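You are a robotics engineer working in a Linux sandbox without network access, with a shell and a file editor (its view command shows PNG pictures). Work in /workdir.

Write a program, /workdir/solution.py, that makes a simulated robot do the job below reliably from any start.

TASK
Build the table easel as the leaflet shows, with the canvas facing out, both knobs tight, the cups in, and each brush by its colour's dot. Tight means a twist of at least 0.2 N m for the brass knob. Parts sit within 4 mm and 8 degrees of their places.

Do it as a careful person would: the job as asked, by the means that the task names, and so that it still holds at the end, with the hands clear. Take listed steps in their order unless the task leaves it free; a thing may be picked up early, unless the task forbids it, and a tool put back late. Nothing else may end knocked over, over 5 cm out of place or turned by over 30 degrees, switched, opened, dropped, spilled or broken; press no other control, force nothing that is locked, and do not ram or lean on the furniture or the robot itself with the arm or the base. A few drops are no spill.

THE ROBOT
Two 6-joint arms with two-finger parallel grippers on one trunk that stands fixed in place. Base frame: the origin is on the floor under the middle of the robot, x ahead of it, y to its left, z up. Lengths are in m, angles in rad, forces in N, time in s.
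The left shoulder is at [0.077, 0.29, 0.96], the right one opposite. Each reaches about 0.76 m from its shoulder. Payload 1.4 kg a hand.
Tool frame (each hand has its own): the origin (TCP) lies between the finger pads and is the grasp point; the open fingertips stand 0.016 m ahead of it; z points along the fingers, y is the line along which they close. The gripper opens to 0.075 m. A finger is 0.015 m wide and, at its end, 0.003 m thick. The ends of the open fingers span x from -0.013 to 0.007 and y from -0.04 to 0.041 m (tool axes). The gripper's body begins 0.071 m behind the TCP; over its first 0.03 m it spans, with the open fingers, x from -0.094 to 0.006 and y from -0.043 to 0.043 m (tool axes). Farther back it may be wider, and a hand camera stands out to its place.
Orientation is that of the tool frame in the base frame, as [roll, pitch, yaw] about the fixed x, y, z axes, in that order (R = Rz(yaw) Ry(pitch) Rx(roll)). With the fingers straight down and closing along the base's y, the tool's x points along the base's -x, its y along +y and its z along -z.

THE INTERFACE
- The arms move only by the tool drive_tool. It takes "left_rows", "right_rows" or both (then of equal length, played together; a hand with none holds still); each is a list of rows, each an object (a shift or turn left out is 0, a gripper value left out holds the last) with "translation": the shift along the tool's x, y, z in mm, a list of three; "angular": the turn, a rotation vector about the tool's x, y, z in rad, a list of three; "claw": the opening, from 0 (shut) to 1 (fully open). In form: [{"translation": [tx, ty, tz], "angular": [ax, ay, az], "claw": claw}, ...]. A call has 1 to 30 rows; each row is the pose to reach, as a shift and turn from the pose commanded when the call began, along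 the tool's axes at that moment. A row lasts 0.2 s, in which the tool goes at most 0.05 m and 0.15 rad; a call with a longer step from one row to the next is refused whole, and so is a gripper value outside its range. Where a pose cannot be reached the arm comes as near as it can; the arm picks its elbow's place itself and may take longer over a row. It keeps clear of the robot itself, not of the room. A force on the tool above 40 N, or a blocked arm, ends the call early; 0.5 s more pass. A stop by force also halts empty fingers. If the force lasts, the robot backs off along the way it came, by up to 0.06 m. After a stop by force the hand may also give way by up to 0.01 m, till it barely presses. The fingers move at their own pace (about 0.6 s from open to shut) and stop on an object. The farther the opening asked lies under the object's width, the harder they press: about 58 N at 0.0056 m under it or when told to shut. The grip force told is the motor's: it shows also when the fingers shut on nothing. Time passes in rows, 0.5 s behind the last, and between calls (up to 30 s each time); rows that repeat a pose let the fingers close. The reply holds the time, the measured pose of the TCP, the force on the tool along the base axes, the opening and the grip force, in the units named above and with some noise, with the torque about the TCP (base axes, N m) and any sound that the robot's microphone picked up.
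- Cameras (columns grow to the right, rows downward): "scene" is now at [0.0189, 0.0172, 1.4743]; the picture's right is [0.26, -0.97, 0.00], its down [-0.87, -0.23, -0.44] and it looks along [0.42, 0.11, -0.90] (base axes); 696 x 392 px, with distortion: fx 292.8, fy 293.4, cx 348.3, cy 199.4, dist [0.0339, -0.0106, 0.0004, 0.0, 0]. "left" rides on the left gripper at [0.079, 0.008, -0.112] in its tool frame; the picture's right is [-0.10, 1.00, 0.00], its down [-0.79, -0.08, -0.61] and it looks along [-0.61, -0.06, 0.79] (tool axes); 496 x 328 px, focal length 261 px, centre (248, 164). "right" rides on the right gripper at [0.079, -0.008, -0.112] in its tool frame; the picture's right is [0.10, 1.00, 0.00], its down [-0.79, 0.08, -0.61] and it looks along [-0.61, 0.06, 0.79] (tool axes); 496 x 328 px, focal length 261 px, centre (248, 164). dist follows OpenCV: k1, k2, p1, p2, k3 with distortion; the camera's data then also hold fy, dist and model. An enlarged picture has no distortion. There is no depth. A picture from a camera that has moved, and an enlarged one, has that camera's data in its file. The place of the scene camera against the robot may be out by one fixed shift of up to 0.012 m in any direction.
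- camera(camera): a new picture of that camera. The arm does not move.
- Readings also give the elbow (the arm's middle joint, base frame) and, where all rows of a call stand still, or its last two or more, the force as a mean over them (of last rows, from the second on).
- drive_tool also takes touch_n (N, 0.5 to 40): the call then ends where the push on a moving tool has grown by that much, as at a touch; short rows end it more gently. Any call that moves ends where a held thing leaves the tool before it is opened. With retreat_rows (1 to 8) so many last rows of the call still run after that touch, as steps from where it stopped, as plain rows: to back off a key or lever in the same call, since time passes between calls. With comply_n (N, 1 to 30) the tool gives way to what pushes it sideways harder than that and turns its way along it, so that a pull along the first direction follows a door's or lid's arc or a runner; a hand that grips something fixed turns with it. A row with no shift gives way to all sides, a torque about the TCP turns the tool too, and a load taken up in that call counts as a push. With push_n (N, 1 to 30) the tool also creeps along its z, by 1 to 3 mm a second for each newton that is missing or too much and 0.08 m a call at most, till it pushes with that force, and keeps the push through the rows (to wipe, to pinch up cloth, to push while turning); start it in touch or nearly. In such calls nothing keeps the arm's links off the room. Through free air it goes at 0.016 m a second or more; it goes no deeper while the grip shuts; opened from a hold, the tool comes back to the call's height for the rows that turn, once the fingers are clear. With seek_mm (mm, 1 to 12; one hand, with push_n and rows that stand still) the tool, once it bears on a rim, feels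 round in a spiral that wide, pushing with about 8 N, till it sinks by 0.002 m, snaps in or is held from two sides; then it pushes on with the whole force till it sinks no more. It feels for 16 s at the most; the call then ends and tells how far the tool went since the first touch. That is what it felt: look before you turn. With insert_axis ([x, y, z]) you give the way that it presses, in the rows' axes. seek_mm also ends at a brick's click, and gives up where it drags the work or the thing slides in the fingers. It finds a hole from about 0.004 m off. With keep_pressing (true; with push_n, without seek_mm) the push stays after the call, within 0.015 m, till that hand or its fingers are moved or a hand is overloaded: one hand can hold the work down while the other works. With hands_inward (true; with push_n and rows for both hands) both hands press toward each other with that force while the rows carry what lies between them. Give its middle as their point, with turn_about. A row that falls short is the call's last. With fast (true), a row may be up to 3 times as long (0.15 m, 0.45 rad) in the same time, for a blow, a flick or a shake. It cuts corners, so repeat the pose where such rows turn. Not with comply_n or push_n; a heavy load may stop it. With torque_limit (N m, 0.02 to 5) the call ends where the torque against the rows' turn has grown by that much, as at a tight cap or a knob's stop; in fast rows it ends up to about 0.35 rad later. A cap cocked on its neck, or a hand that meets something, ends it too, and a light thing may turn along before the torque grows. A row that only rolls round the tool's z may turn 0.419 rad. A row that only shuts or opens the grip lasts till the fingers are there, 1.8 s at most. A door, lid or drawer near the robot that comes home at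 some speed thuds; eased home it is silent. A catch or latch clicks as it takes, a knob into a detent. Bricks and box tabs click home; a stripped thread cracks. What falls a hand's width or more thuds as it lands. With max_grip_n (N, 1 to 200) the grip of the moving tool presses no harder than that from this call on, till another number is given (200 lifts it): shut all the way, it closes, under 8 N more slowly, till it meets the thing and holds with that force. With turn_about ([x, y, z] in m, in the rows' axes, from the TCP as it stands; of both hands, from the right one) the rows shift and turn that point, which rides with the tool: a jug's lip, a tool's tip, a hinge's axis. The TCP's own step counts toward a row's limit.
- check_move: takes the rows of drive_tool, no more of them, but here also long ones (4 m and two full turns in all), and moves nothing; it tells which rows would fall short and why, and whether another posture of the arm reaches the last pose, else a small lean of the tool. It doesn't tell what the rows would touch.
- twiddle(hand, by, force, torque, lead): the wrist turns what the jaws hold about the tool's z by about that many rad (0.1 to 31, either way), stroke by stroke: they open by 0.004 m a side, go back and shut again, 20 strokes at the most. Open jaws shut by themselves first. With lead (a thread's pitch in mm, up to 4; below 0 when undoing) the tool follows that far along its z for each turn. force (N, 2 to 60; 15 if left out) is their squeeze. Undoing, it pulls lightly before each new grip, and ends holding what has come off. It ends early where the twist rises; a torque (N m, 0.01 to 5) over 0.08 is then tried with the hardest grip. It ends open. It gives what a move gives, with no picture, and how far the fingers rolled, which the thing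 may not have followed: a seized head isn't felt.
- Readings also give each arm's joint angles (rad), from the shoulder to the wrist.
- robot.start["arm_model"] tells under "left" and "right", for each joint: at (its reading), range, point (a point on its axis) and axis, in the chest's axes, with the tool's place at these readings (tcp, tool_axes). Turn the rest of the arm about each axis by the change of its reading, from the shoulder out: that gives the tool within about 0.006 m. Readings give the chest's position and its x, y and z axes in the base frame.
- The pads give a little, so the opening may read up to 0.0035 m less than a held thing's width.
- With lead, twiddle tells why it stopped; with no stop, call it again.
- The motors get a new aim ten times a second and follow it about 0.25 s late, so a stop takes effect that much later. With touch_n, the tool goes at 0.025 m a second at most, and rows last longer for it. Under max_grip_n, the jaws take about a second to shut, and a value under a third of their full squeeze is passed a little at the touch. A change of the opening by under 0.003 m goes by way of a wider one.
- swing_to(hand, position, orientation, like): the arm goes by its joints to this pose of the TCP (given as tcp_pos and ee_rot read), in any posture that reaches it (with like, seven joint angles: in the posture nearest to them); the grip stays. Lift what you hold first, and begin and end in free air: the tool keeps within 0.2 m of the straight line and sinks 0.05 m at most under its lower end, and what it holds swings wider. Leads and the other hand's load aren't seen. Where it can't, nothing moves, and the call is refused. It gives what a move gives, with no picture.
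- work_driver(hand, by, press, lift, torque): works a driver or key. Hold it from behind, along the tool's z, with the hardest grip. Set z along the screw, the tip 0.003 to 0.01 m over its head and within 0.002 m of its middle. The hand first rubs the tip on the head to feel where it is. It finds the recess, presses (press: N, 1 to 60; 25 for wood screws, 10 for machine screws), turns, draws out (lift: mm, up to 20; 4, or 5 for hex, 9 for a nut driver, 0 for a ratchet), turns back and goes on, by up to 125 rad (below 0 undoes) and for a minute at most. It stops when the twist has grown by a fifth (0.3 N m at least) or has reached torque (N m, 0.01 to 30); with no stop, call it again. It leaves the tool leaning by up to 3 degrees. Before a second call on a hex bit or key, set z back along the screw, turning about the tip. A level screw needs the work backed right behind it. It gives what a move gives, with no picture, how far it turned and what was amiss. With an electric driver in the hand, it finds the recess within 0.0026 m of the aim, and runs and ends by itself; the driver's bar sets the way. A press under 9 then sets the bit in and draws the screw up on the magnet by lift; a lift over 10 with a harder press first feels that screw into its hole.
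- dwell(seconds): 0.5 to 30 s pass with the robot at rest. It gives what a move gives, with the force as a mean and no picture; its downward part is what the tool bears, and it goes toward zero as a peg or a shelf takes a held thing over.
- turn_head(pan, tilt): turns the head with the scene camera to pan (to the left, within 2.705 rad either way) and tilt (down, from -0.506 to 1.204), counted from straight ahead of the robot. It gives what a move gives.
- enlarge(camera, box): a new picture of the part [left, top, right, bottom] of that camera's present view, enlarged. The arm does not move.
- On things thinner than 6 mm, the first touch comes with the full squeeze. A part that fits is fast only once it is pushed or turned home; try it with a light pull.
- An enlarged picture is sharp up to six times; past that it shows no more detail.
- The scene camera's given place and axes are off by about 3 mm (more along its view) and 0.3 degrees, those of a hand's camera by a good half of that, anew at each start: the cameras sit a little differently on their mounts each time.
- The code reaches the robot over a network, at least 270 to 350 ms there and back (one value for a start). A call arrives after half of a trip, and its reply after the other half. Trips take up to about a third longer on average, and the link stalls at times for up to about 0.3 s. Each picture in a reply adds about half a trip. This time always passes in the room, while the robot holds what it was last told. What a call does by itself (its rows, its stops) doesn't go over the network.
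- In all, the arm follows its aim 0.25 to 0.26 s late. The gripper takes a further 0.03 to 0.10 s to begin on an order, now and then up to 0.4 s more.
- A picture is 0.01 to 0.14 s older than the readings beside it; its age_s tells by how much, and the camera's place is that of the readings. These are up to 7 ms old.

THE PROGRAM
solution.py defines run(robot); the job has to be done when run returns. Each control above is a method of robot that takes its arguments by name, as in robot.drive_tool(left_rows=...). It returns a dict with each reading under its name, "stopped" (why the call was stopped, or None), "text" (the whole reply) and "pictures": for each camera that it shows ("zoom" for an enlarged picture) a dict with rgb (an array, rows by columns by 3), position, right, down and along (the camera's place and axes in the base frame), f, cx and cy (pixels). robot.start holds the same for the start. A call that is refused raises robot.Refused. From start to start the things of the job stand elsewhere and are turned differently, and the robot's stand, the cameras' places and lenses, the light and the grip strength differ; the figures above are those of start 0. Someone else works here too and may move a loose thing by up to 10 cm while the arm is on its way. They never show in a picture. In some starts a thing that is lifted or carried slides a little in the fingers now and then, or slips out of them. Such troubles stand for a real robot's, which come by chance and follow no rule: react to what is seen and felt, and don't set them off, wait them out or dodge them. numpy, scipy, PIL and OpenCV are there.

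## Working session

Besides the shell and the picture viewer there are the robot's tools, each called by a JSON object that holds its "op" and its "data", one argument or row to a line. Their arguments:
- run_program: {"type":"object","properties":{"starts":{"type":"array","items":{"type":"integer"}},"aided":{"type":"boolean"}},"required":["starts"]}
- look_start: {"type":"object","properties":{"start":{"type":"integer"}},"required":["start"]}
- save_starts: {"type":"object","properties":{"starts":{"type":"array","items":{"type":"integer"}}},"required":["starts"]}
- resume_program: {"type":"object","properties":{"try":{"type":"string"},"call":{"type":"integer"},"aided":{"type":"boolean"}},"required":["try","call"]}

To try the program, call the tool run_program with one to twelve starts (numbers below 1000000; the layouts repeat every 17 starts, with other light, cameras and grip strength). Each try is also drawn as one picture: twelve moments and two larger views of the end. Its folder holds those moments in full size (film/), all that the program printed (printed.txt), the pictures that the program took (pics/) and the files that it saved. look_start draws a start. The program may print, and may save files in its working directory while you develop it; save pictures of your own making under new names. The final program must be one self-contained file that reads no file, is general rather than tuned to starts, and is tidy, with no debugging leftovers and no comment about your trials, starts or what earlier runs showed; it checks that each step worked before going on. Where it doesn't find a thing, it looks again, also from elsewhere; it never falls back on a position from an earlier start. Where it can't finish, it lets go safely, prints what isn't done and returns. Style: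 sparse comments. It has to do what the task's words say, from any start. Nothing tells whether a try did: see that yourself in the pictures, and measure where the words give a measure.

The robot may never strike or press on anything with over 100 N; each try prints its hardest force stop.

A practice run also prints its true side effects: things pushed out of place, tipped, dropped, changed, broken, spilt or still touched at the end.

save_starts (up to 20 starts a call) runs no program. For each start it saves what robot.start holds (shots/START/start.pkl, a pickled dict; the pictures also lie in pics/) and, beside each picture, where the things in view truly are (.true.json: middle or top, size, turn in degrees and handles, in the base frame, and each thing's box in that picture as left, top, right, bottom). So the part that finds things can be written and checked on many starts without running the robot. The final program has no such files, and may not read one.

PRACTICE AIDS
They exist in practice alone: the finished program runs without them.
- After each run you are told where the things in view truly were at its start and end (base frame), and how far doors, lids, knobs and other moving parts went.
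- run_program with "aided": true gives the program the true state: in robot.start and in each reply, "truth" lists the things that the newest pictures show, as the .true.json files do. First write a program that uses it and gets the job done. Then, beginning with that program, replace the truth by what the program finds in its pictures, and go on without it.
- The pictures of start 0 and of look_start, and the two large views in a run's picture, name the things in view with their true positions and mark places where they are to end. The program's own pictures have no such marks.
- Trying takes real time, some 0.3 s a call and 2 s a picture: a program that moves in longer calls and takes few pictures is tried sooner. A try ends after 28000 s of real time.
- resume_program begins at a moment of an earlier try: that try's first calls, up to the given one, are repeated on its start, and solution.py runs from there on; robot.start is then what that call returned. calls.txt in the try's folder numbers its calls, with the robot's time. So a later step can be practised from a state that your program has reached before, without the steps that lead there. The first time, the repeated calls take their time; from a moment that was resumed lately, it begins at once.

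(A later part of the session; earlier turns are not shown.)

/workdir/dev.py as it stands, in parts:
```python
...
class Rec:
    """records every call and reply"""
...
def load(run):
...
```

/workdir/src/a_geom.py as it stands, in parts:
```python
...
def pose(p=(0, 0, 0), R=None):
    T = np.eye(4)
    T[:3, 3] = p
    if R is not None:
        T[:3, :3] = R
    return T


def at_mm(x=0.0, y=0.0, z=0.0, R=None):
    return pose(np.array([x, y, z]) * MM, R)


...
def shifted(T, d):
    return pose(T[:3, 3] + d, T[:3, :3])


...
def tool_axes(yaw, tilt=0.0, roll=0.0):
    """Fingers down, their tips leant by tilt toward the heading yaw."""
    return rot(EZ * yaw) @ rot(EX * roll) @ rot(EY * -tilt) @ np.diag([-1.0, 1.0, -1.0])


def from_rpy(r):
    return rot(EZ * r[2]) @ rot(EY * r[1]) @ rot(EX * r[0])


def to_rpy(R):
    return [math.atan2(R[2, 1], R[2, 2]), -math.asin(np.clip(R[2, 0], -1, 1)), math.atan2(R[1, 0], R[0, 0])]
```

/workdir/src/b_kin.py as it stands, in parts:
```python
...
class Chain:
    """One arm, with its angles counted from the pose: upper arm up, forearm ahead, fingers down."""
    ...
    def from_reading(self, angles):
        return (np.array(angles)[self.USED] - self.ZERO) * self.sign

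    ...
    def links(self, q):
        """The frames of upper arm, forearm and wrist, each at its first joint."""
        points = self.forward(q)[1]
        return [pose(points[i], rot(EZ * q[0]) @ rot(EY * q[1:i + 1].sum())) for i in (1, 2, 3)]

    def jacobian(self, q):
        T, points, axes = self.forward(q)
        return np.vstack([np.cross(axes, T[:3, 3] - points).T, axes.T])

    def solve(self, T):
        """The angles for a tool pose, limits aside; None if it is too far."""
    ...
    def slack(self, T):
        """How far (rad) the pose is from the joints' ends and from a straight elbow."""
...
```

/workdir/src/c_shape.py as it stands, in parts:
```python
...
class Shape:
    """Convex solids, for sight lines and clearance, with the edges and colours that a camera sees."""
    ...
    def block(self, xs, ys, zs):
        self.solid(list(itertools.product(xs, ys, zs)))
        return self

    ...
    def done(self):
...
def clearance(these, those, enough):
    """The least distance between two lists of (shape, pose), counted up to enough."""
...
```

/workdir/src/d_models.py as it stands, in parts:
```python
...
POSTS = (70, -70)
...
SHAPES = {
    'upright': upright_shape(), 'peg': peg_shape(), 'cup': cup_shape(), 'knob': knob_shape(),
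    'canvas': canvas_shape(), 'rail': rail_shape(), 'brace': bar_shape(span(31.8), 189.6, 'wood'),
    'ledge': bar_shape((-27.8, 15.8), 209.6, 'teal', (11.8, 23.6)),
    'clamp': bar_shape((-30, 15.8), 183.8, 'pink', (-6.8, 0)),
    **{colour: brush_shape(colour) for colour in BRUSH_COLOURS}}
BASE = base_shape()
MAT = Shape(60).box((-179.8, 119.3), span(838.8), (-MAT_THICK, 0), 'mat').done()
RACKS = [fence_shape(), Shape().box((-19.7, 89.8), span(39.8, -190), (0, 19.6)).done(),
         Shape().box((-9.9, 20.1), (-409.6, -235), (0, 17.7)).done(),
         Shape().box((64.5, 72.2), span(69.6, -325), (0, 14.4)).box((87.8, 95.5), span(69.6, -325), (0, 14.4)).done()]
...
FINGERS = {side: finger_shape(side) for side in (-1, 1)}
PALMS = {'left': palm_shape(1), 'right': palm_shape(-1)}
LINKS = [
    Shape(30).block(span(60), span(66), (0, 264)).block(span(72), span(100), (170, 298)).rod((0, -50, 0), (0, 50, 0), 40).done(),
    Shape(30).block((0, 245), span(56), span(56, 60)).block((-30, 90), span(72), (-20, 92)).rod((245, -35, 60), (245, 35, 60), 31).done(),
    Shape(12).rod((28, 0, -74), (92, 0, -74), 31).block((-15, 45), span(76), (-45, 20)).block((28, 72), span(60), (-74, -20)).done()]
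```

View /workdir/tmp/a.png

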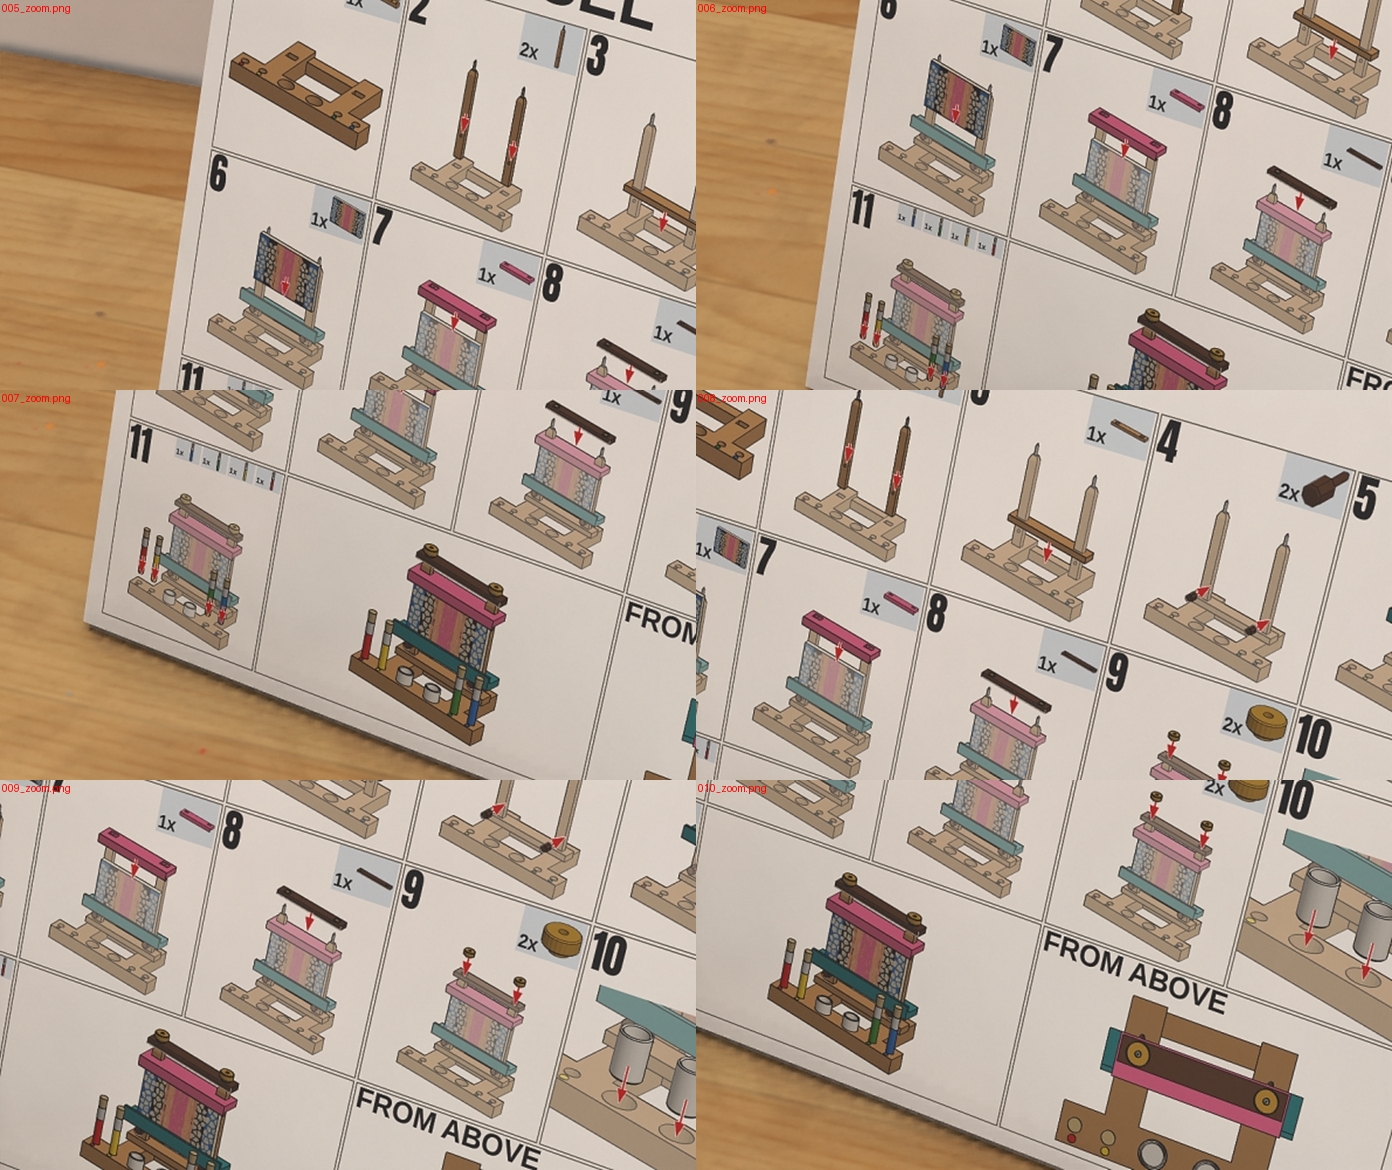

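```bash
cd /workdir && cat > tmp/t7.py <<'E'
import sys; sys.path.insert(0,'/workdir')
from dev import *
from e_vision import *
rows=[]
for run in (4,6):
    C=load(run); st=C[0][2]; ch={h:Chain(st['arm_model'][h],np.array([0,0,.96])) for h in ('left','right')}
    cmd={}; last={}
    for n,k,r in C:
        if not isinstance(r,dict) or 'left_tcp_pos' not in r: continue
        if n=='swing_to': h=k['hand']; cmd[h]=pose(k['position'],from_rpy(k['orientation']))
        if n in('swing_to','dwell') and cmd:
            H=pose(r[h+'_tcp_pos'],from_rpy(r[h+'_ee_rot'])); q=ch[h].solve(H); qc=ch[h].solve(cmd[h])
            w=np.r_[r.get(h+'_mean force',r[h+'_force']),r[h+'_torque']]; tau=ch[h].jacobian(q).T@w
            if n=='dwell' and h in last:
                rows.append(np.r_[qc-q,tau,q-last[h]])
                if len(rows)<14: print(h[0],((qc-q)*1000).round(1),tau.round(2),np.sign(q-last[h]).astype(int),((q-q0)*1000).round(1), ((q-ch[h].from_reading(r[h+'_joint angles']))*1000).round(0))
            if n=='dwell': last[h]=q
            q0=q
        if n=='drive_tool' and k.get('touch_n'): break
R=np.array(rows)
for j in range(6):
    m=np.abs(R[:,j])<0.05
    print(j,'k',np.polyfit(R[m,j],R[m,6+j],1),'lag',np.polyfit(np.sign(R[m,12+j]),R[m,j],1)*1000,'sd',np.std(R[m,j])*1000,'tau',np.polyfit(np.sign(R[m,12+j]),R[m,6+j],1))
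print(ch['left'].limits, ch['left'].points)
print(C[-3][2]['text'])
E
OMP_NUM_THREADS=1 python tmp/t7.py; cat runs/006_start0/log.txt | cut -c1-170
```

```text
l [-1.6  2.2 -0.8  6.5  7.7  3.2] [-0.08  0.04  0.32  0.25 -0.09 -0.02] [-1  1 -1 -1 -1  1] [ 0.5 -0.3  0.   1.3  1.7  1.4] [-0.  1.  1.  0.  1. -1.]
l [ 1.6 -0.1 -7.1 -1.5  2.6 -3.1] [-0.09  0.44  0.58  0.32 -0.05 -0.01] [ 1  1 -1 -1  1 -1] [ 0.7 -0.1 -0.6 -0.2 -1.8 -0.7] [-0.  2. -0.  0. -1. -0.]
l [ 0.5 -6.5 -1.7  1.7 -3.1  0.1] [ 0.03  0.14  0.02 -0.1  -0.02  0.  ] [-1 -1 -1  1  1 -1] [-0.2  0.3 -0.1 -0.2 -0.   0.2] [-0.  0. -0. -0.  1. -1.]
l [ 2.5  3.6 -1.1 -3.5 -2.8  0.3] [-0.1   0.28  0.58  0.44 -0.02  0.07] [ 1  1 -1 -1 -1 -1] [ 0.3  0.2 -1.2  0.8  0.1  1.6] [-0. -1.  1. -0. -0.  0.]
l [-4.1 -7.2  2.2  0.8  5.4  0.7] [ 0.25  0.02 -0.28 -0.32  0.08  0.06] [-1 -1  1 -1  1  1] [-0.   0.1  0.3 -0.5 -0.  -1. ] [-1. -0.  2. -0.  0. -1.]
l [-0.6 -5.5 -0.1  5.8  2.5 -2.7] [ 0.05 -0.1  -0.57 -0.42 -0.01  0.04] [-1 -1  1 -1  1 -1] [ 0.1 -0.1  1.1 -1.  -0.  -0.1] [ 0. -2.  1. -2.  0. -1.]
l [-3.4 -3.8 -3.4  2.5 -4.8 -0.2] [ 0.16  0.27  0.1  -0.1   0.09 -0.03] [ 1 -1 -1  1 -1 -1] [-0.2  1.7 -2.   3.2  1.2  0.2] [-1. -0. -1.  1. -0.  0.]
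l [-1.6  6.3 -5.   0.6  4.3  0.2] [ 0.04  0.22  0.68  0.58 -0.03  0.06] [ 1  1 -1  1  1 -1] [ 0.5  1.3 -2.8  1.5 -0.2  0.7] [-0. -0. -0.  0. -0. -1.]
l [ -0.5 -10.7   9.2  -4.1  -0.6  -0.1] [ 0.21 -0.2  -0.71 -0.57  0.01  0.08] [-1 -1  1 -1 -1  1] [-0.9 -0.4  1.2 -0.7 -0.   0.9] [-0. -0. -0.  1. -2.  0.]
l [-2.2  3.6 -0.6 -0.5 -1.4 -4.4] [ 0.17  0.31  0.69  0.52  0.06 -0.07] [ 1  1 -1 -1  1 -1] [ 0.2  0.1 -1.   1.4  0.1  1.9] [ 1. -1.  2. -0.  0.  0.]
l [ 2.3  6.4 -5.4  2.2 -4.2 -0.3] [-0.19  0.37  0.74  0.58 -0.06  0.06] [ 1  1 -1  1 -1 -1] [-0.8 -0.6  0.2 -0.9  1.7  3. ] [ 0. -1.  1. -1.  0.  2.]
l [  4.2 -11.7   8.1   0.3   3.2   0.7] [-0.36  0.05 -0.41 -0.44 -0.19 -0.08] [-1 -1  1 -1  1  1] [ 2.3 -1.1  0.9 -0.4 -2.  -2.4] [-0. -0. -0.  1. -1. -1.]
l [-1.8 -2.7  0.6  7.4 -0.  -0.6] [ 0.02 -0.13 -0.54 -0.35  0.03 -0.02] [ 1 -1  1 -1 -1  1] [ 0.1  0.2  0.6 -0.6 -1.  -1.8] [-0. -1.  1. -2. -1. -1.]
0 k [-44.76    -0.0117] lag [ 0.8039 -0.1126] sd 2.1327016272579353 tau [-0.0475 -0.0048]
1 k [1.6743 0.0335] lag [ 3.1131 -0.2706] sd 5.09307952209332 tau [0.0074 0.0328]
2 k [-51.6842   0.0034] lag [ 2.5819 -0.0403] sd 4.504061056414928 tau [-0.2881 -0.0197]
3 k [-1.9553  0.0042] lag [-0.4058  0.1581] sd 5.051644642914021 tau [0.0564 0.0104]
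4 k [-1.7091 -0.0016] lag [1.3822 0.1323] sd 3.987117473736588 tau [0.0139 0.    ]
5 k [ 0.7267 -0.0039] lag [ 0.9993 -0.559 ] sd 2.6917243234017953 tau [-0.009  -0.0063]
[[-3.0194 -1.5359 -1.5359 -3.1067 -1.5359 -2.0595]
 [ 2.5831  2.0595  1.4835 -0.0349  1.5359  2.0595]] [[0.06   0.3    0.9191]
 [0.08   0.3    0.96  ]
 [0.08   0.3    1.2239]
 [0.325  0.3    1.284 ]
 [0.3645 0.3    1.2101]
 [0.325  0.3    1.1747]]
time_s: 120.2
left_tcp_pos: [0.3002, 0.4, 1.1006]
left_ee_rot: [3.135, 1.202, 3.136]
left_force: [-0.2, 1.5, -0.1]
left_mean force: [0.0, 0.23, 0.06]
left_torque: [0.05, 0.05, -0.03]
left_gripper_width: 0.0
left_finger_force: 44.7
left_joint angles: [-0.778, -0.757, 0.0, 2.227, 0.597, 0.859, -0.342]
left_elbow: [-0.0549, 0.1871, 1.1521]
right_tcp_pos: [0.3615, -0.3809, 0.7551]
right_ee_rot: [-3.138, 0.01, 3.134]
right_force: [2.6, -0.2, 11.5]
right_mean force: [-0.14, 0.62, 10.48]
right_torque: [0.01, 0.03, 0.04]
right_gripper_width: 0.0
right_finger_force: 44.4
right_joint angles: [-0.23, 0.625, 0.0, 1.974, 0.534, 1.571, -0.223]
right_elbow: [0.2299, -0.3402, 1.1739]
right joints allow a turn about the tool's z of: [2.443, -1.92]
the right tool went since the first touch: [0.0, -0.0001, 0.0]
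chest position: [-0.0002, 0.0002, 0.9602]
chest axes: [[1.0, 0.0, 0.0001], [0.0, 1.0, -0.0002], [-0.0001, 0.0002, 1.0]]
head pan, tilt: [0.002, 0.899]
claw 50.3 [0.3004, -0.4005, 1.0985] [-3.14, 1.197, -3.142] [1.3, 1.0, -1.1] [0.93, 0.64, -0.95] [-0.04, -0.01, -0.03] 0.0748 0.0 None []
claw 53.7 [0.3004, -0.3999, 1.1] [-3.136, 1.199, -3.138] [0.4, 0.7, 0.0] [0.34, 0.16, -0.64] [-0.03, -0.02, 0.0] 0.0447 0.0 None []
claw 57.2 [0.3005, -0.3998, 1.1] [-3.136, 1.199, -3.136] [0.2, 0.2, 0.1] [-0.52, 0.07, 0.36] [-0.02, 0.01, -0.01] 0.0258 0.1 None []
claw 60.5 [0.3005, -0.3998, 1.1] [-3.136, 1.199, -3.136] [0.2, -0.4, -0.2] [-0.1, 0.13, -0.33] [-0.01, 0.02, 0.0] 0.0139 0.0 None []
claw 63.9 [0.3005, -0.3997, 1.1] [-3.136, 1.199, -3.136] [-0.6, 0.1, 0.0] [0.17, -0.04, 0.11] [0.01, -0.01, 0.01] 0.0 44.4 None []
touch 71.0 [0.3586, -0.3799, 0.7923] [3.14, -0.002, -3.14] [-0.3, -0.7, -1.1] None [0.02, -0.04, -0.02] 0.0 44.7 stopped in row 5 (right hand): the force on the tool chan
press 72.5 [0.3598, -0.3798, 0.7922] [-3.141, 0.002, -3.14] [0.4, 0.2, -0.4] [-0.55, -0.48, 0.72] [0.05, 0.01, 0.02] 0.0 44.8 None []
press 74.0 [0.3599, -0.3797, 0.7906] [-3.142, 0.005, -3.14] [-0.1, -0.1, 0.3] [-0.46, 0.14, 1.07] [0.03, -0.02, 0.03] 0.0 44.6 None []
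press 75.5 [0.3603, -0.3798, 0.7889] [-3.141, 0.007, -3.14] [0.6, -0.5, 1.1] [-0.07, 0.21, 1.44] [0.0, 0.07, 0.0] 0.0 44.5 None []
press 76.9 [0.36, -0.38, 0.7876] [3.142, 0.005, -3.14] [0.9, -0.7, 1.2] [-0.02, -0.13, 1.14] [0.01, 0.05, 0.03] 0.0 44.5 None []
press 78.4 [0.3602, -0.3801, 0.7854] [3.142, 0.005, -3.14] [0.5, -0.8, 1.0] [0.32, -0.14, 1.12] [0.0, 0.04, 0.01] 0.0 44.0 None []
dwell 82.2 [0.3601, -0.38, 0.7854] [3.142, 0.005, -3.14] [-0.5, -0.4, 0.2] [0.21, -0.03, 0.55] [0.04, 0.01, -0.01] 0.0 44.9 None []
back 83.7 [0.3598, -0.38, 0.7855] [3.142, 0.003, -3.14] [0.0, 0.0, 0.3] [-0.03, 0.17, -0.6] [-0.01, 0.0, 0.01] 0.0 43.9 None []
back 85.1 [0.3591, -0.3798, 0.786] [3.14, 0.0, -3.14] [-0.9, 0.4, -1.1] [-0.45, 0.42, -1.05] [0.0, -0.01, 0.04] 0.0 44.6 None []
back 86.6 [0.3591, -0.3796, 0.7871] [3.14, -0.003, -3.14] [0.3, 0.0, -0.7] [0.05, -0.36, -1.35] [0.01, -0.03, 0.01] 0.0 44.4 None []
back 88.1 [0.3586, -0.3796, 0.7892] [3.14, -0.003, -3.14] [-0.7, 0.7, -1.0] [0.06, -0.25, -1.89] [0.02, -0.05, 0.02] 0.0 44.6 None []
back 89.5 [0.3587, -0.3792, 0.791] [3.14, -0.001, -3.14] [0.3, -0.4, -0.8] [0.61, -0.35, -1.59] [0.03, -0.03, 0.01] 0.0 44.6 None []
back 91.0 [0.3592, -0.3797, 0.7929] [3.14, -0.003, -3.14] [-0.5, 0.6, -1.5] [-0.38, -0.06, -0.45] [0.04, -0.02, -0.01] 0.0 45.1 None []
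back 92.5 [0.3588, -0.3802, 0.7952] [3.14, -0.003, 3.141] [-0.4, -0.4, -1.1] [0.39, 0.36, -1.49] [0.0, -0.06, 0.01] 0.0 44.1 None []
back 93.9 [0.3584, -0.3801, 0.7968] [3.14, -0.003, 3.141] [0.9, -0.3, -0.8] [0.54, -0.05, -1.05] [0.03, -0.03, -0.06] 0.0 44.1 None []
back 95.3 [0.3592, -0.3802, 0.7983] [3.14, -0.003, 3.141] [-0.5, 0.5, -1.0] [-0.2, 0.06, -1.3] [-0.02, -0.01, -0.02] 0.0 45.0 None []
push 99.3 [0.3612, -0.3806, 0.7552] [-3.141, 0.005, -3.14] [0.8, 0.7, 3.5] [-0.35, 0.09, 2.81] [0.05, 0.01, 0.03] 0.0 44.3 None []
still 100.7 [0.3612, -0.3806, 0.7552] [-3.141, 0.005, -3.14] [0.7, 1.2, 2.5] [-0.04, -0.42, 3.19] [0.01, -0.03, -0.01] 0.0 44.6 None []
up 102.2 [0.3581, -0.38, 0.7579] [3.14, -0.005, -3.141] [0.0, -0.6, -0.5] [0.85, 0.26, -2.2] [0.02, -0.02, 0.0] 0.0 44.0 None []
seek 120.2 [0.3615, -0.3809, 0.7551] [-3.138, 0.01, 3.134] [2.6, -0.2, 11.5] [-0.14, 0.62, 10.48] [0.01, 0.03, 0.04] 0.0 44.4 None ['the right tool went since the first t
still 121.6 [0.3613, -0.3813, 0.755] [-3.138, 0.009, 3.134] [1.3, -0.5, 11.9] [1.01, -0.13, 11.8] [0.05, 0.1, 0.03] 0.0 44.7 None []
up 123.2 [0.3614, -0.3807, 0.7554] [-3.136, 0.014, 3.138] [1.7, 0.1, 5.1] [3.96, -0.91, 4.3] [0.1, 0.05, -0.01] 0.0 44.6 None []
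```

```bash
cd /workdir && cat > tmp/f1.py <<'E'
import sys; sys.path.insert(0,'/workdir')
from dev import *
from e_vision import *
st=pickle.load(open('/workdir/shots/0/start.pkl','rb')); ch={h:Chain(st['arm_model'][h],np.array([0,0,.96])) for h in ('left','right')}
Ks=[(.37,.15),(.42,0),(.47,0),(.47,.15),(.52,0),(.52,.1),(.57,0)]
D=math.radians
def Rz(d): return rot(EZ*D(d))
TABLE=Shape(400).block((-230,500),(-600,1200),(-60,-9)).block((128,200),(0,500),(0,240)).done()
def body(h,H,w):
    q=ch[h].solve(H)
    return list(zip(LINKS,ch[h].links(q)))[1:]+[(PALMS[h],H)]+[(FINGERS[k],H@pose([0,k*w/2,0])) for k in (-1,1)]
def ok(h,Hs,w,obs,sl=0.04):
    s=min(ch[h].slack(H) for H in Hs)
    if s<sl: return False
    return all(clearance(body(h,H,w),obs,0.01)>0.002 for H in Hs)
if __name__=='__main__':
  for kx,ky in Ks:
    K=pose([kx,ky,.749]); fixed=[(s,K) for s in [TABLE,MAT,BASE]+RACKS]
    ups=[(SHAPES['upright'],K@at_mm(0,y,3)) for y in POSTS]
    br=[(SHAPES['red'],K@at_mm(5,y,0)) for y in (-255,-300,-345,-390)]
    print('K',kx,ky)
    for h in ch:
      for side in (1,-1):
        out=[]
        for tilt in range(-90,91,15):
            res=[]
            for T,obs in ((K@at_mm(80,-325,0),fixed+br+ups),(K@at_mm(-14,0,72),fixed+br+ups)):
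                best=None
                for roll in (0,4,8,12,16,20,25,30):
                  for y in ([-65] if h=='right' else [65]):
                    R=rot(EX*D(tilt))@rot(EY*-D(roll))@tool_axes(side*math.pi/2)
                    H=T@at_mm(0,y,92,R)
                    if ok(h,[H,shifted(H,EZ*.02)],.03,obs): best=roll;break
                  if best is not None: break
                res.append(best)
            if res!=[None,None]: out.append(f"{tilt}:{res[0] if res[0] is not None else '-'}/{res[1] if res[1] is not None else '-'}")
        print('  ',h,side,' '.join(out))
E
OMP_NUM_THREADS=1 python tmp/f1.py
```

```text
K 0.37 0.15
   left 1 
   left -1 -60:0/- -45:0/- -30:0/- -15:16/-
   right 1 -60:8/- -45:0/- -30:0/- -15:0/- 0:0/- 15:0/- 30:0/- 45:0/- 60:0/- 75:8/-
   right -1 -60:20/- -45:4/- -30:0/- -15:0/- 0:0/- 15:0/- 30:0/- 45:0/- 60:0/- 75:0/-
K 0.42 0
   left 1 
   left -1 -60:25/-
   right 1 -60:0/- -45:0/- -30:0/- -15:0/- 0:0/- 15:0/- 30:0/- 45:8/- 60:20/- 75:30/-
   right -1 -75:4/- -60:0/- -45:0/- -30:0/- -15:0/- 0:0/- 15:0/- 30:0/- 45:8/- 60:16/- 75:25/-
K 0.47 0
   left 1 
   left -1 
   right 1 -60:0/- -45:0/- -30:0/- -15:0/- 0:0/- 15:0/- 30:4/- 45:12/- 60:16/- 75:25/-
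   right -1 -75:4/- -60:0/- -45:0/- -30:0/- -15:0/- 0:0/- 15:4/- 30:8/- 45:16/- 60:20/- 75:25/-
K 0.47 0.15
   left 1 
   left -1 -75:30/- -60:0/- -45:12/- -30:25/-
   right 1 -45:12/- -30:8/- -15:4/- 0:0/- 15:0/- 30:0/- 45:0/- 60:0/- 75:8/-
   right -1 -60:12/- -45:8/- -30:4/- -15:0/- 0:0/- 15:0/- 30:0/- 45:0/- 60:4/- 75:8/-
K 0.52 0
   left 1 
   left -1 
   right 1 -60:8/- -45:8/- -30:8/- -15:8/- 0:8/- 15:12/- 30:16/- 45:20/- 60:25/- 75:25/-
   right -1 -75:8/- -60:8/- -45:8/- -30:8/- -15:12/- 0:12/- 15:16/- 30:20/- 45:25/- 60:25/- 75:30/-
K 0.52 0.1
   left 1 
   left -1 -75:30/- -60:25/-
   right 1 -30:12/- -15:12/- 0:8/- 15:8/- 30:8/- 45:12/- 60:12/- 75:16/-
   right -1 -60:16/- -45:12/- -30:12/- -15:8/- 0:8/- 15:12/- 30:12/- 45:12/- 60:16/- 75:16/-
K 0.57 0
   left 1 
   left -1 
   right 1 0:20/- 15:25/- 30:25/- 45:30/- 60:30/- 75:30/-
   right -1 -60:16/- -45:16/- -30:20/- -15:25/- 0:25/- 15:30/- 30:30/-
```

```bash
cd /workdir && sed -i "s/for y in (\[-65\] if h=='right' else \[65\]):/for y in (-48,-30,-10,10,30,48):/" tmp/f1.py && OMP_NUM_THREADS=1 python tmp/f1.py
```

```text
K 0.37 0.15
   left 1 0:-/0 15:-/25 30:-/30
   left -1 -75:0/25 -60:0/4 -45:0/0 -30:4/0 -15:25/0 0:-/0 15:-/30
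   right 1 -60:8/- -45:0/- -30:0/- -15:0/- 0:0/25 15:0/8 30:0/0 45:0/0 60:0/4 75:0/25 90:-/20
   right -1 -60:25/- -45:8/- -30:0/- -15:0/- 0:0/- 15:0/- 30:0/- 45:0/- 60:0/- 75:0/-
K 0.42 0
   left 1 
   left -1 -90:-/20 -75:-/25 -60:-/4 -45:-/0 -30:-/0 -15:-/0 0:-/0 15:-/30
   right 1 -75:4/- -60:0/- -45:0/- -30:0/- -15:0/30 0:0/0 15:0/0 30:0/0 45:0/0 60:0/4 75:12/25 90:-/20
   right -1 -75:4/- -60:0/- -45:0/- -30:0/- -15:0/- 0:0/- 15:0/- 30:0/- 45:0/- 60:0/- 75:20/-
K 0.47 0
   left 1 
   left -1 -90:-/20 -75:-/25 -60:-/4 -45:-/0 -30:-/0 -15:-/0 0:-/8 15:-/30
   right 1 -60:0/- -45:0/- -30:0/- -15:0/30 0:0/8 15:0/0 30:0/0 45:0/0 60:4/4 75:12/25 90:-/20
   right -1 -75:4/- -60:0/- -45:0/- -30:0/- -15:0/- 0:0/- 15:0/- 30:0/- 45:4/- 60:4/- 75:25/-
K 0.47 0.15
   left 1 -15:-/30 0:-/0 15:-/0 30:-/4 45:-/20 60:-/25
   left -1 -90:-/20 -75:0/25 -60:4/4 -45:16/0 -30:30/0 -15:-/0 0:-/0 15:-/30
   right 1 -45:12/- -30:8/- -15:4/- 0:0/- 15:0/30 30:0/16 45:0/4 60:0/4 75:0/25 90:-/20
   right -1 -60:16/- -45:8/- -30:4/- -15:0/- 0:0/- 15:0/- 30:0/- 45:0/- 60:0/- 75:0/-
K 0.52 0
   left 1 
   left -1 -90:-/20 -75:-/25 -60:-/4 -45:-/0 -30:-/4 -15:-/12 0:-/16 15:-/30
   right 1 -60:8/- -45:8/- -30:8/- -15:8/30 0:8/16 15:8/12 30:8/4 45:12/0 60:12/4 75:16/25 90:-/20
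   right -1 -75:8/- -60:8/- -45:8/- -30:8/- -15:8/- 0:8/- 15:8/- 30:12/- 45:12/- 60:12/- 75:25/-
K 0.52 0.1
   left 1 0:-/4 15:-/12 30:-/16 45:-/25 60:-/30
   left -1 -90:-/20 -75:-/25 -60:-/4 -45:-/0 -30:-/0 -15:-/0 0:-/4 15:-/30
   right 1 -45:25/- -30:20/- -15:12/- 0:12/- 15:8/30 30:8/20 45:8/8 60:4/4 75:4/25 90:-/20
   right -1 -60:16/- -45:12/- -30:12/- -15:8/- 0:8/- 15:8/- 30:8/- 45:4/- 60:8/- 75:8/-
K 0.57 0
   left 1 
   left -1 -90:-/20 -75:-/25 -60:-/4 -45:-/8 -30:-/16 -15:-/20 0:-/30
   right 1 -60:25/- -45:25/- -30:25/- -15:20/- 0:20/30 15:20/20 30:20/16 45:20/8 60:20/4 75:20/25 90:-/20
   right -1 -60:16/- -45:20/- -30:20/- -15:20/- 0:20/- 15:20/-
```

```bash
cd /workdir && cat > tmp/f2.py <<'E'
from f1 import *
U=SHAPES['upright']
for kx,ky in Ks:
    K=pose([kx,ky,.749]); fixed=[(s,K) for s in [TABLE,MAT,BASE]+RACKS]
    br=[(SHAPES['red'],K@at_mm(5,y,0)) for y in (-255,-300,-345,-390)]+[(SHAPES['canvas'],K@at_mm(80,-325,0))]
    u=[(U,K@at_mm(x,-190,0)) for x in (0,70)]; p=[(U,K@at_mm(0,y,3)) for y in POSTS]
    print('K',kx,ky)
    for h in ch:
      for yaw in (0,90,-90):
        out=[]
        for tilt in range(-90,106,15):
          r=set()
          for z in (185,150,110):
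            G=at_mm(0,0,z,tool_axes(D(yaw),D(tilt))); s=''
            for n,T,obs in (('f',u[0][1],u),('b',u[1][1],u[1:]),('L',p[0][1],p[:1]),('R',p[1][1],p[1:])):
                H=T@G
                if ok(h,[H,shifted(H,EZ*.035),H@at_mm(0,0,-35)],.04,fixed+br+obs): s+=n
            if len(s)>1 and s.lower()!=s and s.upper()!=s: r.add(s)
          if r: out.append(f"{tilt}:{','.join(a for a in r if not any(set(a)<set(b) for b in r))}")
        if out: print('  ',h,yaw,' '.join(out))
E
cd tmp; OMP_NUM_THREADS=1 python f2.py
```

```text
K 0.37 0.15
   left 0 15:fLR 30:fbLR 45:fbLR 60:fbLR 75:fbLR 90:fbR
   left -90 15:fLR 30:fbLR 45:fbLR 60:fbLR 75:fbR
   right 0 30:fbR 45:fbR 60:fbR 75:fbLR 90:fbLR
   right 90 30:fbR 45:fbLR 60:fbLR 75:fbLR
K 0.42 0
   left 0 60:fLR 75:fbLR 90:fbLR
   left -90 60:fbLR 75:fbLR 90:fbLR
   right 0 15:fbR 30:fbLR 45:fbLR 60:fbLR 75:fbLR 90:bLR
   right 90 15:fbR 30:fbLR 45:fbLR 60:fbLR
   right -90 -60:fbR -45:fbR -30:fbR -15:fbR
K 0.47 0
   left 0 75:fbLR 90:fbLR
   left -90 60:fLR 75:fbLR 90:fbR
   right 0 15:fR 30:fbR 45:fbLR 60:fbLR 75:fbLR 90:fbLR
   right 90 30:fR 45:fbLR 60:fLR
   right -90 -60:fR -45:fbR -30:fbR -15:fbR
K 0.47 0.15
   left 0 45:fbLR 60:fbLR 75:fbLR 90:fbLR
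   left -90 45:fLR 60:fbLR 75:fbR
   right 0 45:fbR 60:fbR 75:fbLR 90:fbLR
   right 90 45:fbR 60:fbR 75:fbLR
K 0.52 0
   left 0 75:fLR 90:fLR
   left -90 75:fLR 90:fR
   right 0 30:fbR 45:fbLR 60:fbLR 75:fbLR 90:fbLR
   right 90 45:fR 60:fLR
   right -90 -60:fR -45:fR -30:fR -15:fR
K 0.52 0.1
   left 0 60:fbLR 75:fbLR 90:fbLR
   left -90 60:fLR 75:fbLR 90:fbR
   right 0 45:fbR 60:fbR 75:fbLR 90:fbLR
   right 90 45:fR 60:fR 75:fLR
K 0.57 0
   left 0 90:fLR
   right 0 45:fbR 60:fbLR 75:fbLR 90:fbLR
```

```bash
cd /workdir && cat > tmp/f3.py <<'E'
from f1 import *
U=SHAPES['upright']
for kx,ky in Ks:
    K=pose([kx,ky,.749]); fixed=[(s,K) for s in [TABLE,MAT,BASE]+RACKS]
    p=[(U,K@at_mm(0,y,3)) for y in POSTS]
    print('K',kx,ky)
    for n,T,zf,w,xc in (('brace',at_mm(-30,190,10,Rz(90)),28,32,0),('ledge',at_mm(-30,260,10,Rz(90)),63,44,-6),('clamp',at_mm(-30,330,10,Rz(-90)),175,46,-7),('rail',at_mm(-30,390,10,Rz(90)),208,28,0)):
      for h in ch:
       for side in (1,-1):
        out=[]
        for roll in (0,10,20,30,40):
          r=[]
          for tilt in range(-60,61,10):
           for y in (-40,-20,0,20,40):
            G=at_mm(xc,y,14,rot(EY*-D(roll))@rot(EX*D(tilt))@tool_axes(side*math.pi/2))
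            Ts=[T]+([T@pose(R=Rz(180))] if xc==0 else [])
            if any(ok(h,[K@t@G,shifted(K@t@G,EZ*.04)],w*MM+.015,fixed[2:]+p) for t in Ts) and ok(h,[K@at_mm(0,0,z)@G for z in np.linspace(zf,238,6)],w*MM+.01,fixed+p): r.append(tilt);break
          if r: out.append(f'{roll}:{r[0]}..{r[-1]}')
        if out: print('  ',n,h,side,' '.join(out))
E
cd tmp; OMP_NUM_THREADS=1 python f3.py
```

```text
K 0.37 0.15
   brace left -1 10:0..0 20:-30..-20
   ledge left -1 10:-30..0 20:-30..0 30:-50..0 40:-50..0
   clamp left 1 0:-20..10 10:-20..10 20:-10..10 30:-10..0 40:0..0
   rail left 1 0:-30..0 10:-20..10 20:-20..10 30:-10..10
   rail left -1 0:-60..0 10:-60..20 20:-60..30 30:-60..30 40:-60..30
K 0.42 0
   ledge left -1 10:-30..-20 20:-30..-20 30:-50..0 40:-60..0
   rail left 1 0:-20..-20
   rail left -1 0:-60..-20 10:-60..-10 20:-60..0 30:-60..10 40:-50..20
K 0.47 0
   ledge left -1 10:-30..-20 20:-30..-20 30:-50..0 40:-60..0
   rail left -1 0:-60..-30 10:-60..-20 20:-60..0 30:-60..10 40:-60..20
K 0.47 0.15
   brace left 1 10:0..0 20:0..0 30:0..0 40:0..0
   brace left -1 10:0..0 20:-30..-20
   ledge left -1 10:-30..0 20:-30..0 30:-50..0 40:-50..0
   clamp left 1 0:-10..-10 10:-10..20 20:-10..20 30:0..20 40:10..20
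   rail left 1 10:-10..20 20:0..20 30:10..20
   rail left -1 0:-60..-30 10:-60..10 20:-60..20 30:-60..20 40:-60..20
K 0.52 0
   ledge left -1 20:-30..-20 30:-50..0 40:-60..0
   rail left -1 0:-60..-50 10:-60..-40 20:-60..-20 30:-60..0 40:-60..10
K 0.52 0.1
   brace left 1 20:0..0 30:0..0 40:0..0
   brace left -1 20:-30..-20
   ledge left -1 10:-30..-20 20:-30..0 30:-50..0 40:-60..0
   clamp left 1 10:-10..-10 20:0..20 30:0..10 40:10..10
   rail left 1 20:0..20
   rail left -1 0:-60..-50 10:-60..-20 20:-60..10 30:-60..20 40:-60..20
K 0.57 0
   ledge left -1 30:-50..-20 40:-60..-20
   rail left -1 10:-60..-60 20:-60..-40 30:-60..-20 40:-60..0
```

```bash
cd /workdir && cat > solution.py <<'E'
import sys; sys.path.insert(0,'/workdir')
from dev import *
from b_kin import *
def run(robot):
    robot=Rec(robot); sys.stdout=open('log.txt','w',buffering=1); print(time.time())
    for h,s in (('left',1),('right',-1)):
        robot.drive_tool(**{h+'_rows':[{'translation':[0,0,-20]}]})
        robot.swing_to(hand=h,position=[0.15,0.58*s,1.02],orientation=to_rpy(tool_axes(s*1.0,0.3)))
    robot.turn_head(pan=0.1,tilt=1.0); pic=robot.camera(camera='scene')['pictures']['scene']
    for u in (250,446): robot.enlarge(camera='scene',box=[u-139,196-78,u+139,196+78])
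    for u,v in ((440,215),(480,205),(260,200)): robot.enlarge(camera='scene',box=[u-58,v-33,u+58,v+33])
    robot.swing_to(hand='right',position=[0.3,-0.28,1.0],orientation=to_rpy(tool_axes(0.2,0.1)))
    robot.swing_to(hand='left',position=[0.3,0.28,1.0],orientation=to_rpy(tool_axes(-0.2,0.1)))
    for h in ('left','right'): robot.camera(camera=h); robot.enlarge(camera=h,box=[124,90,372,254])
    print(time.time())
E
```

```text
(no output)
```

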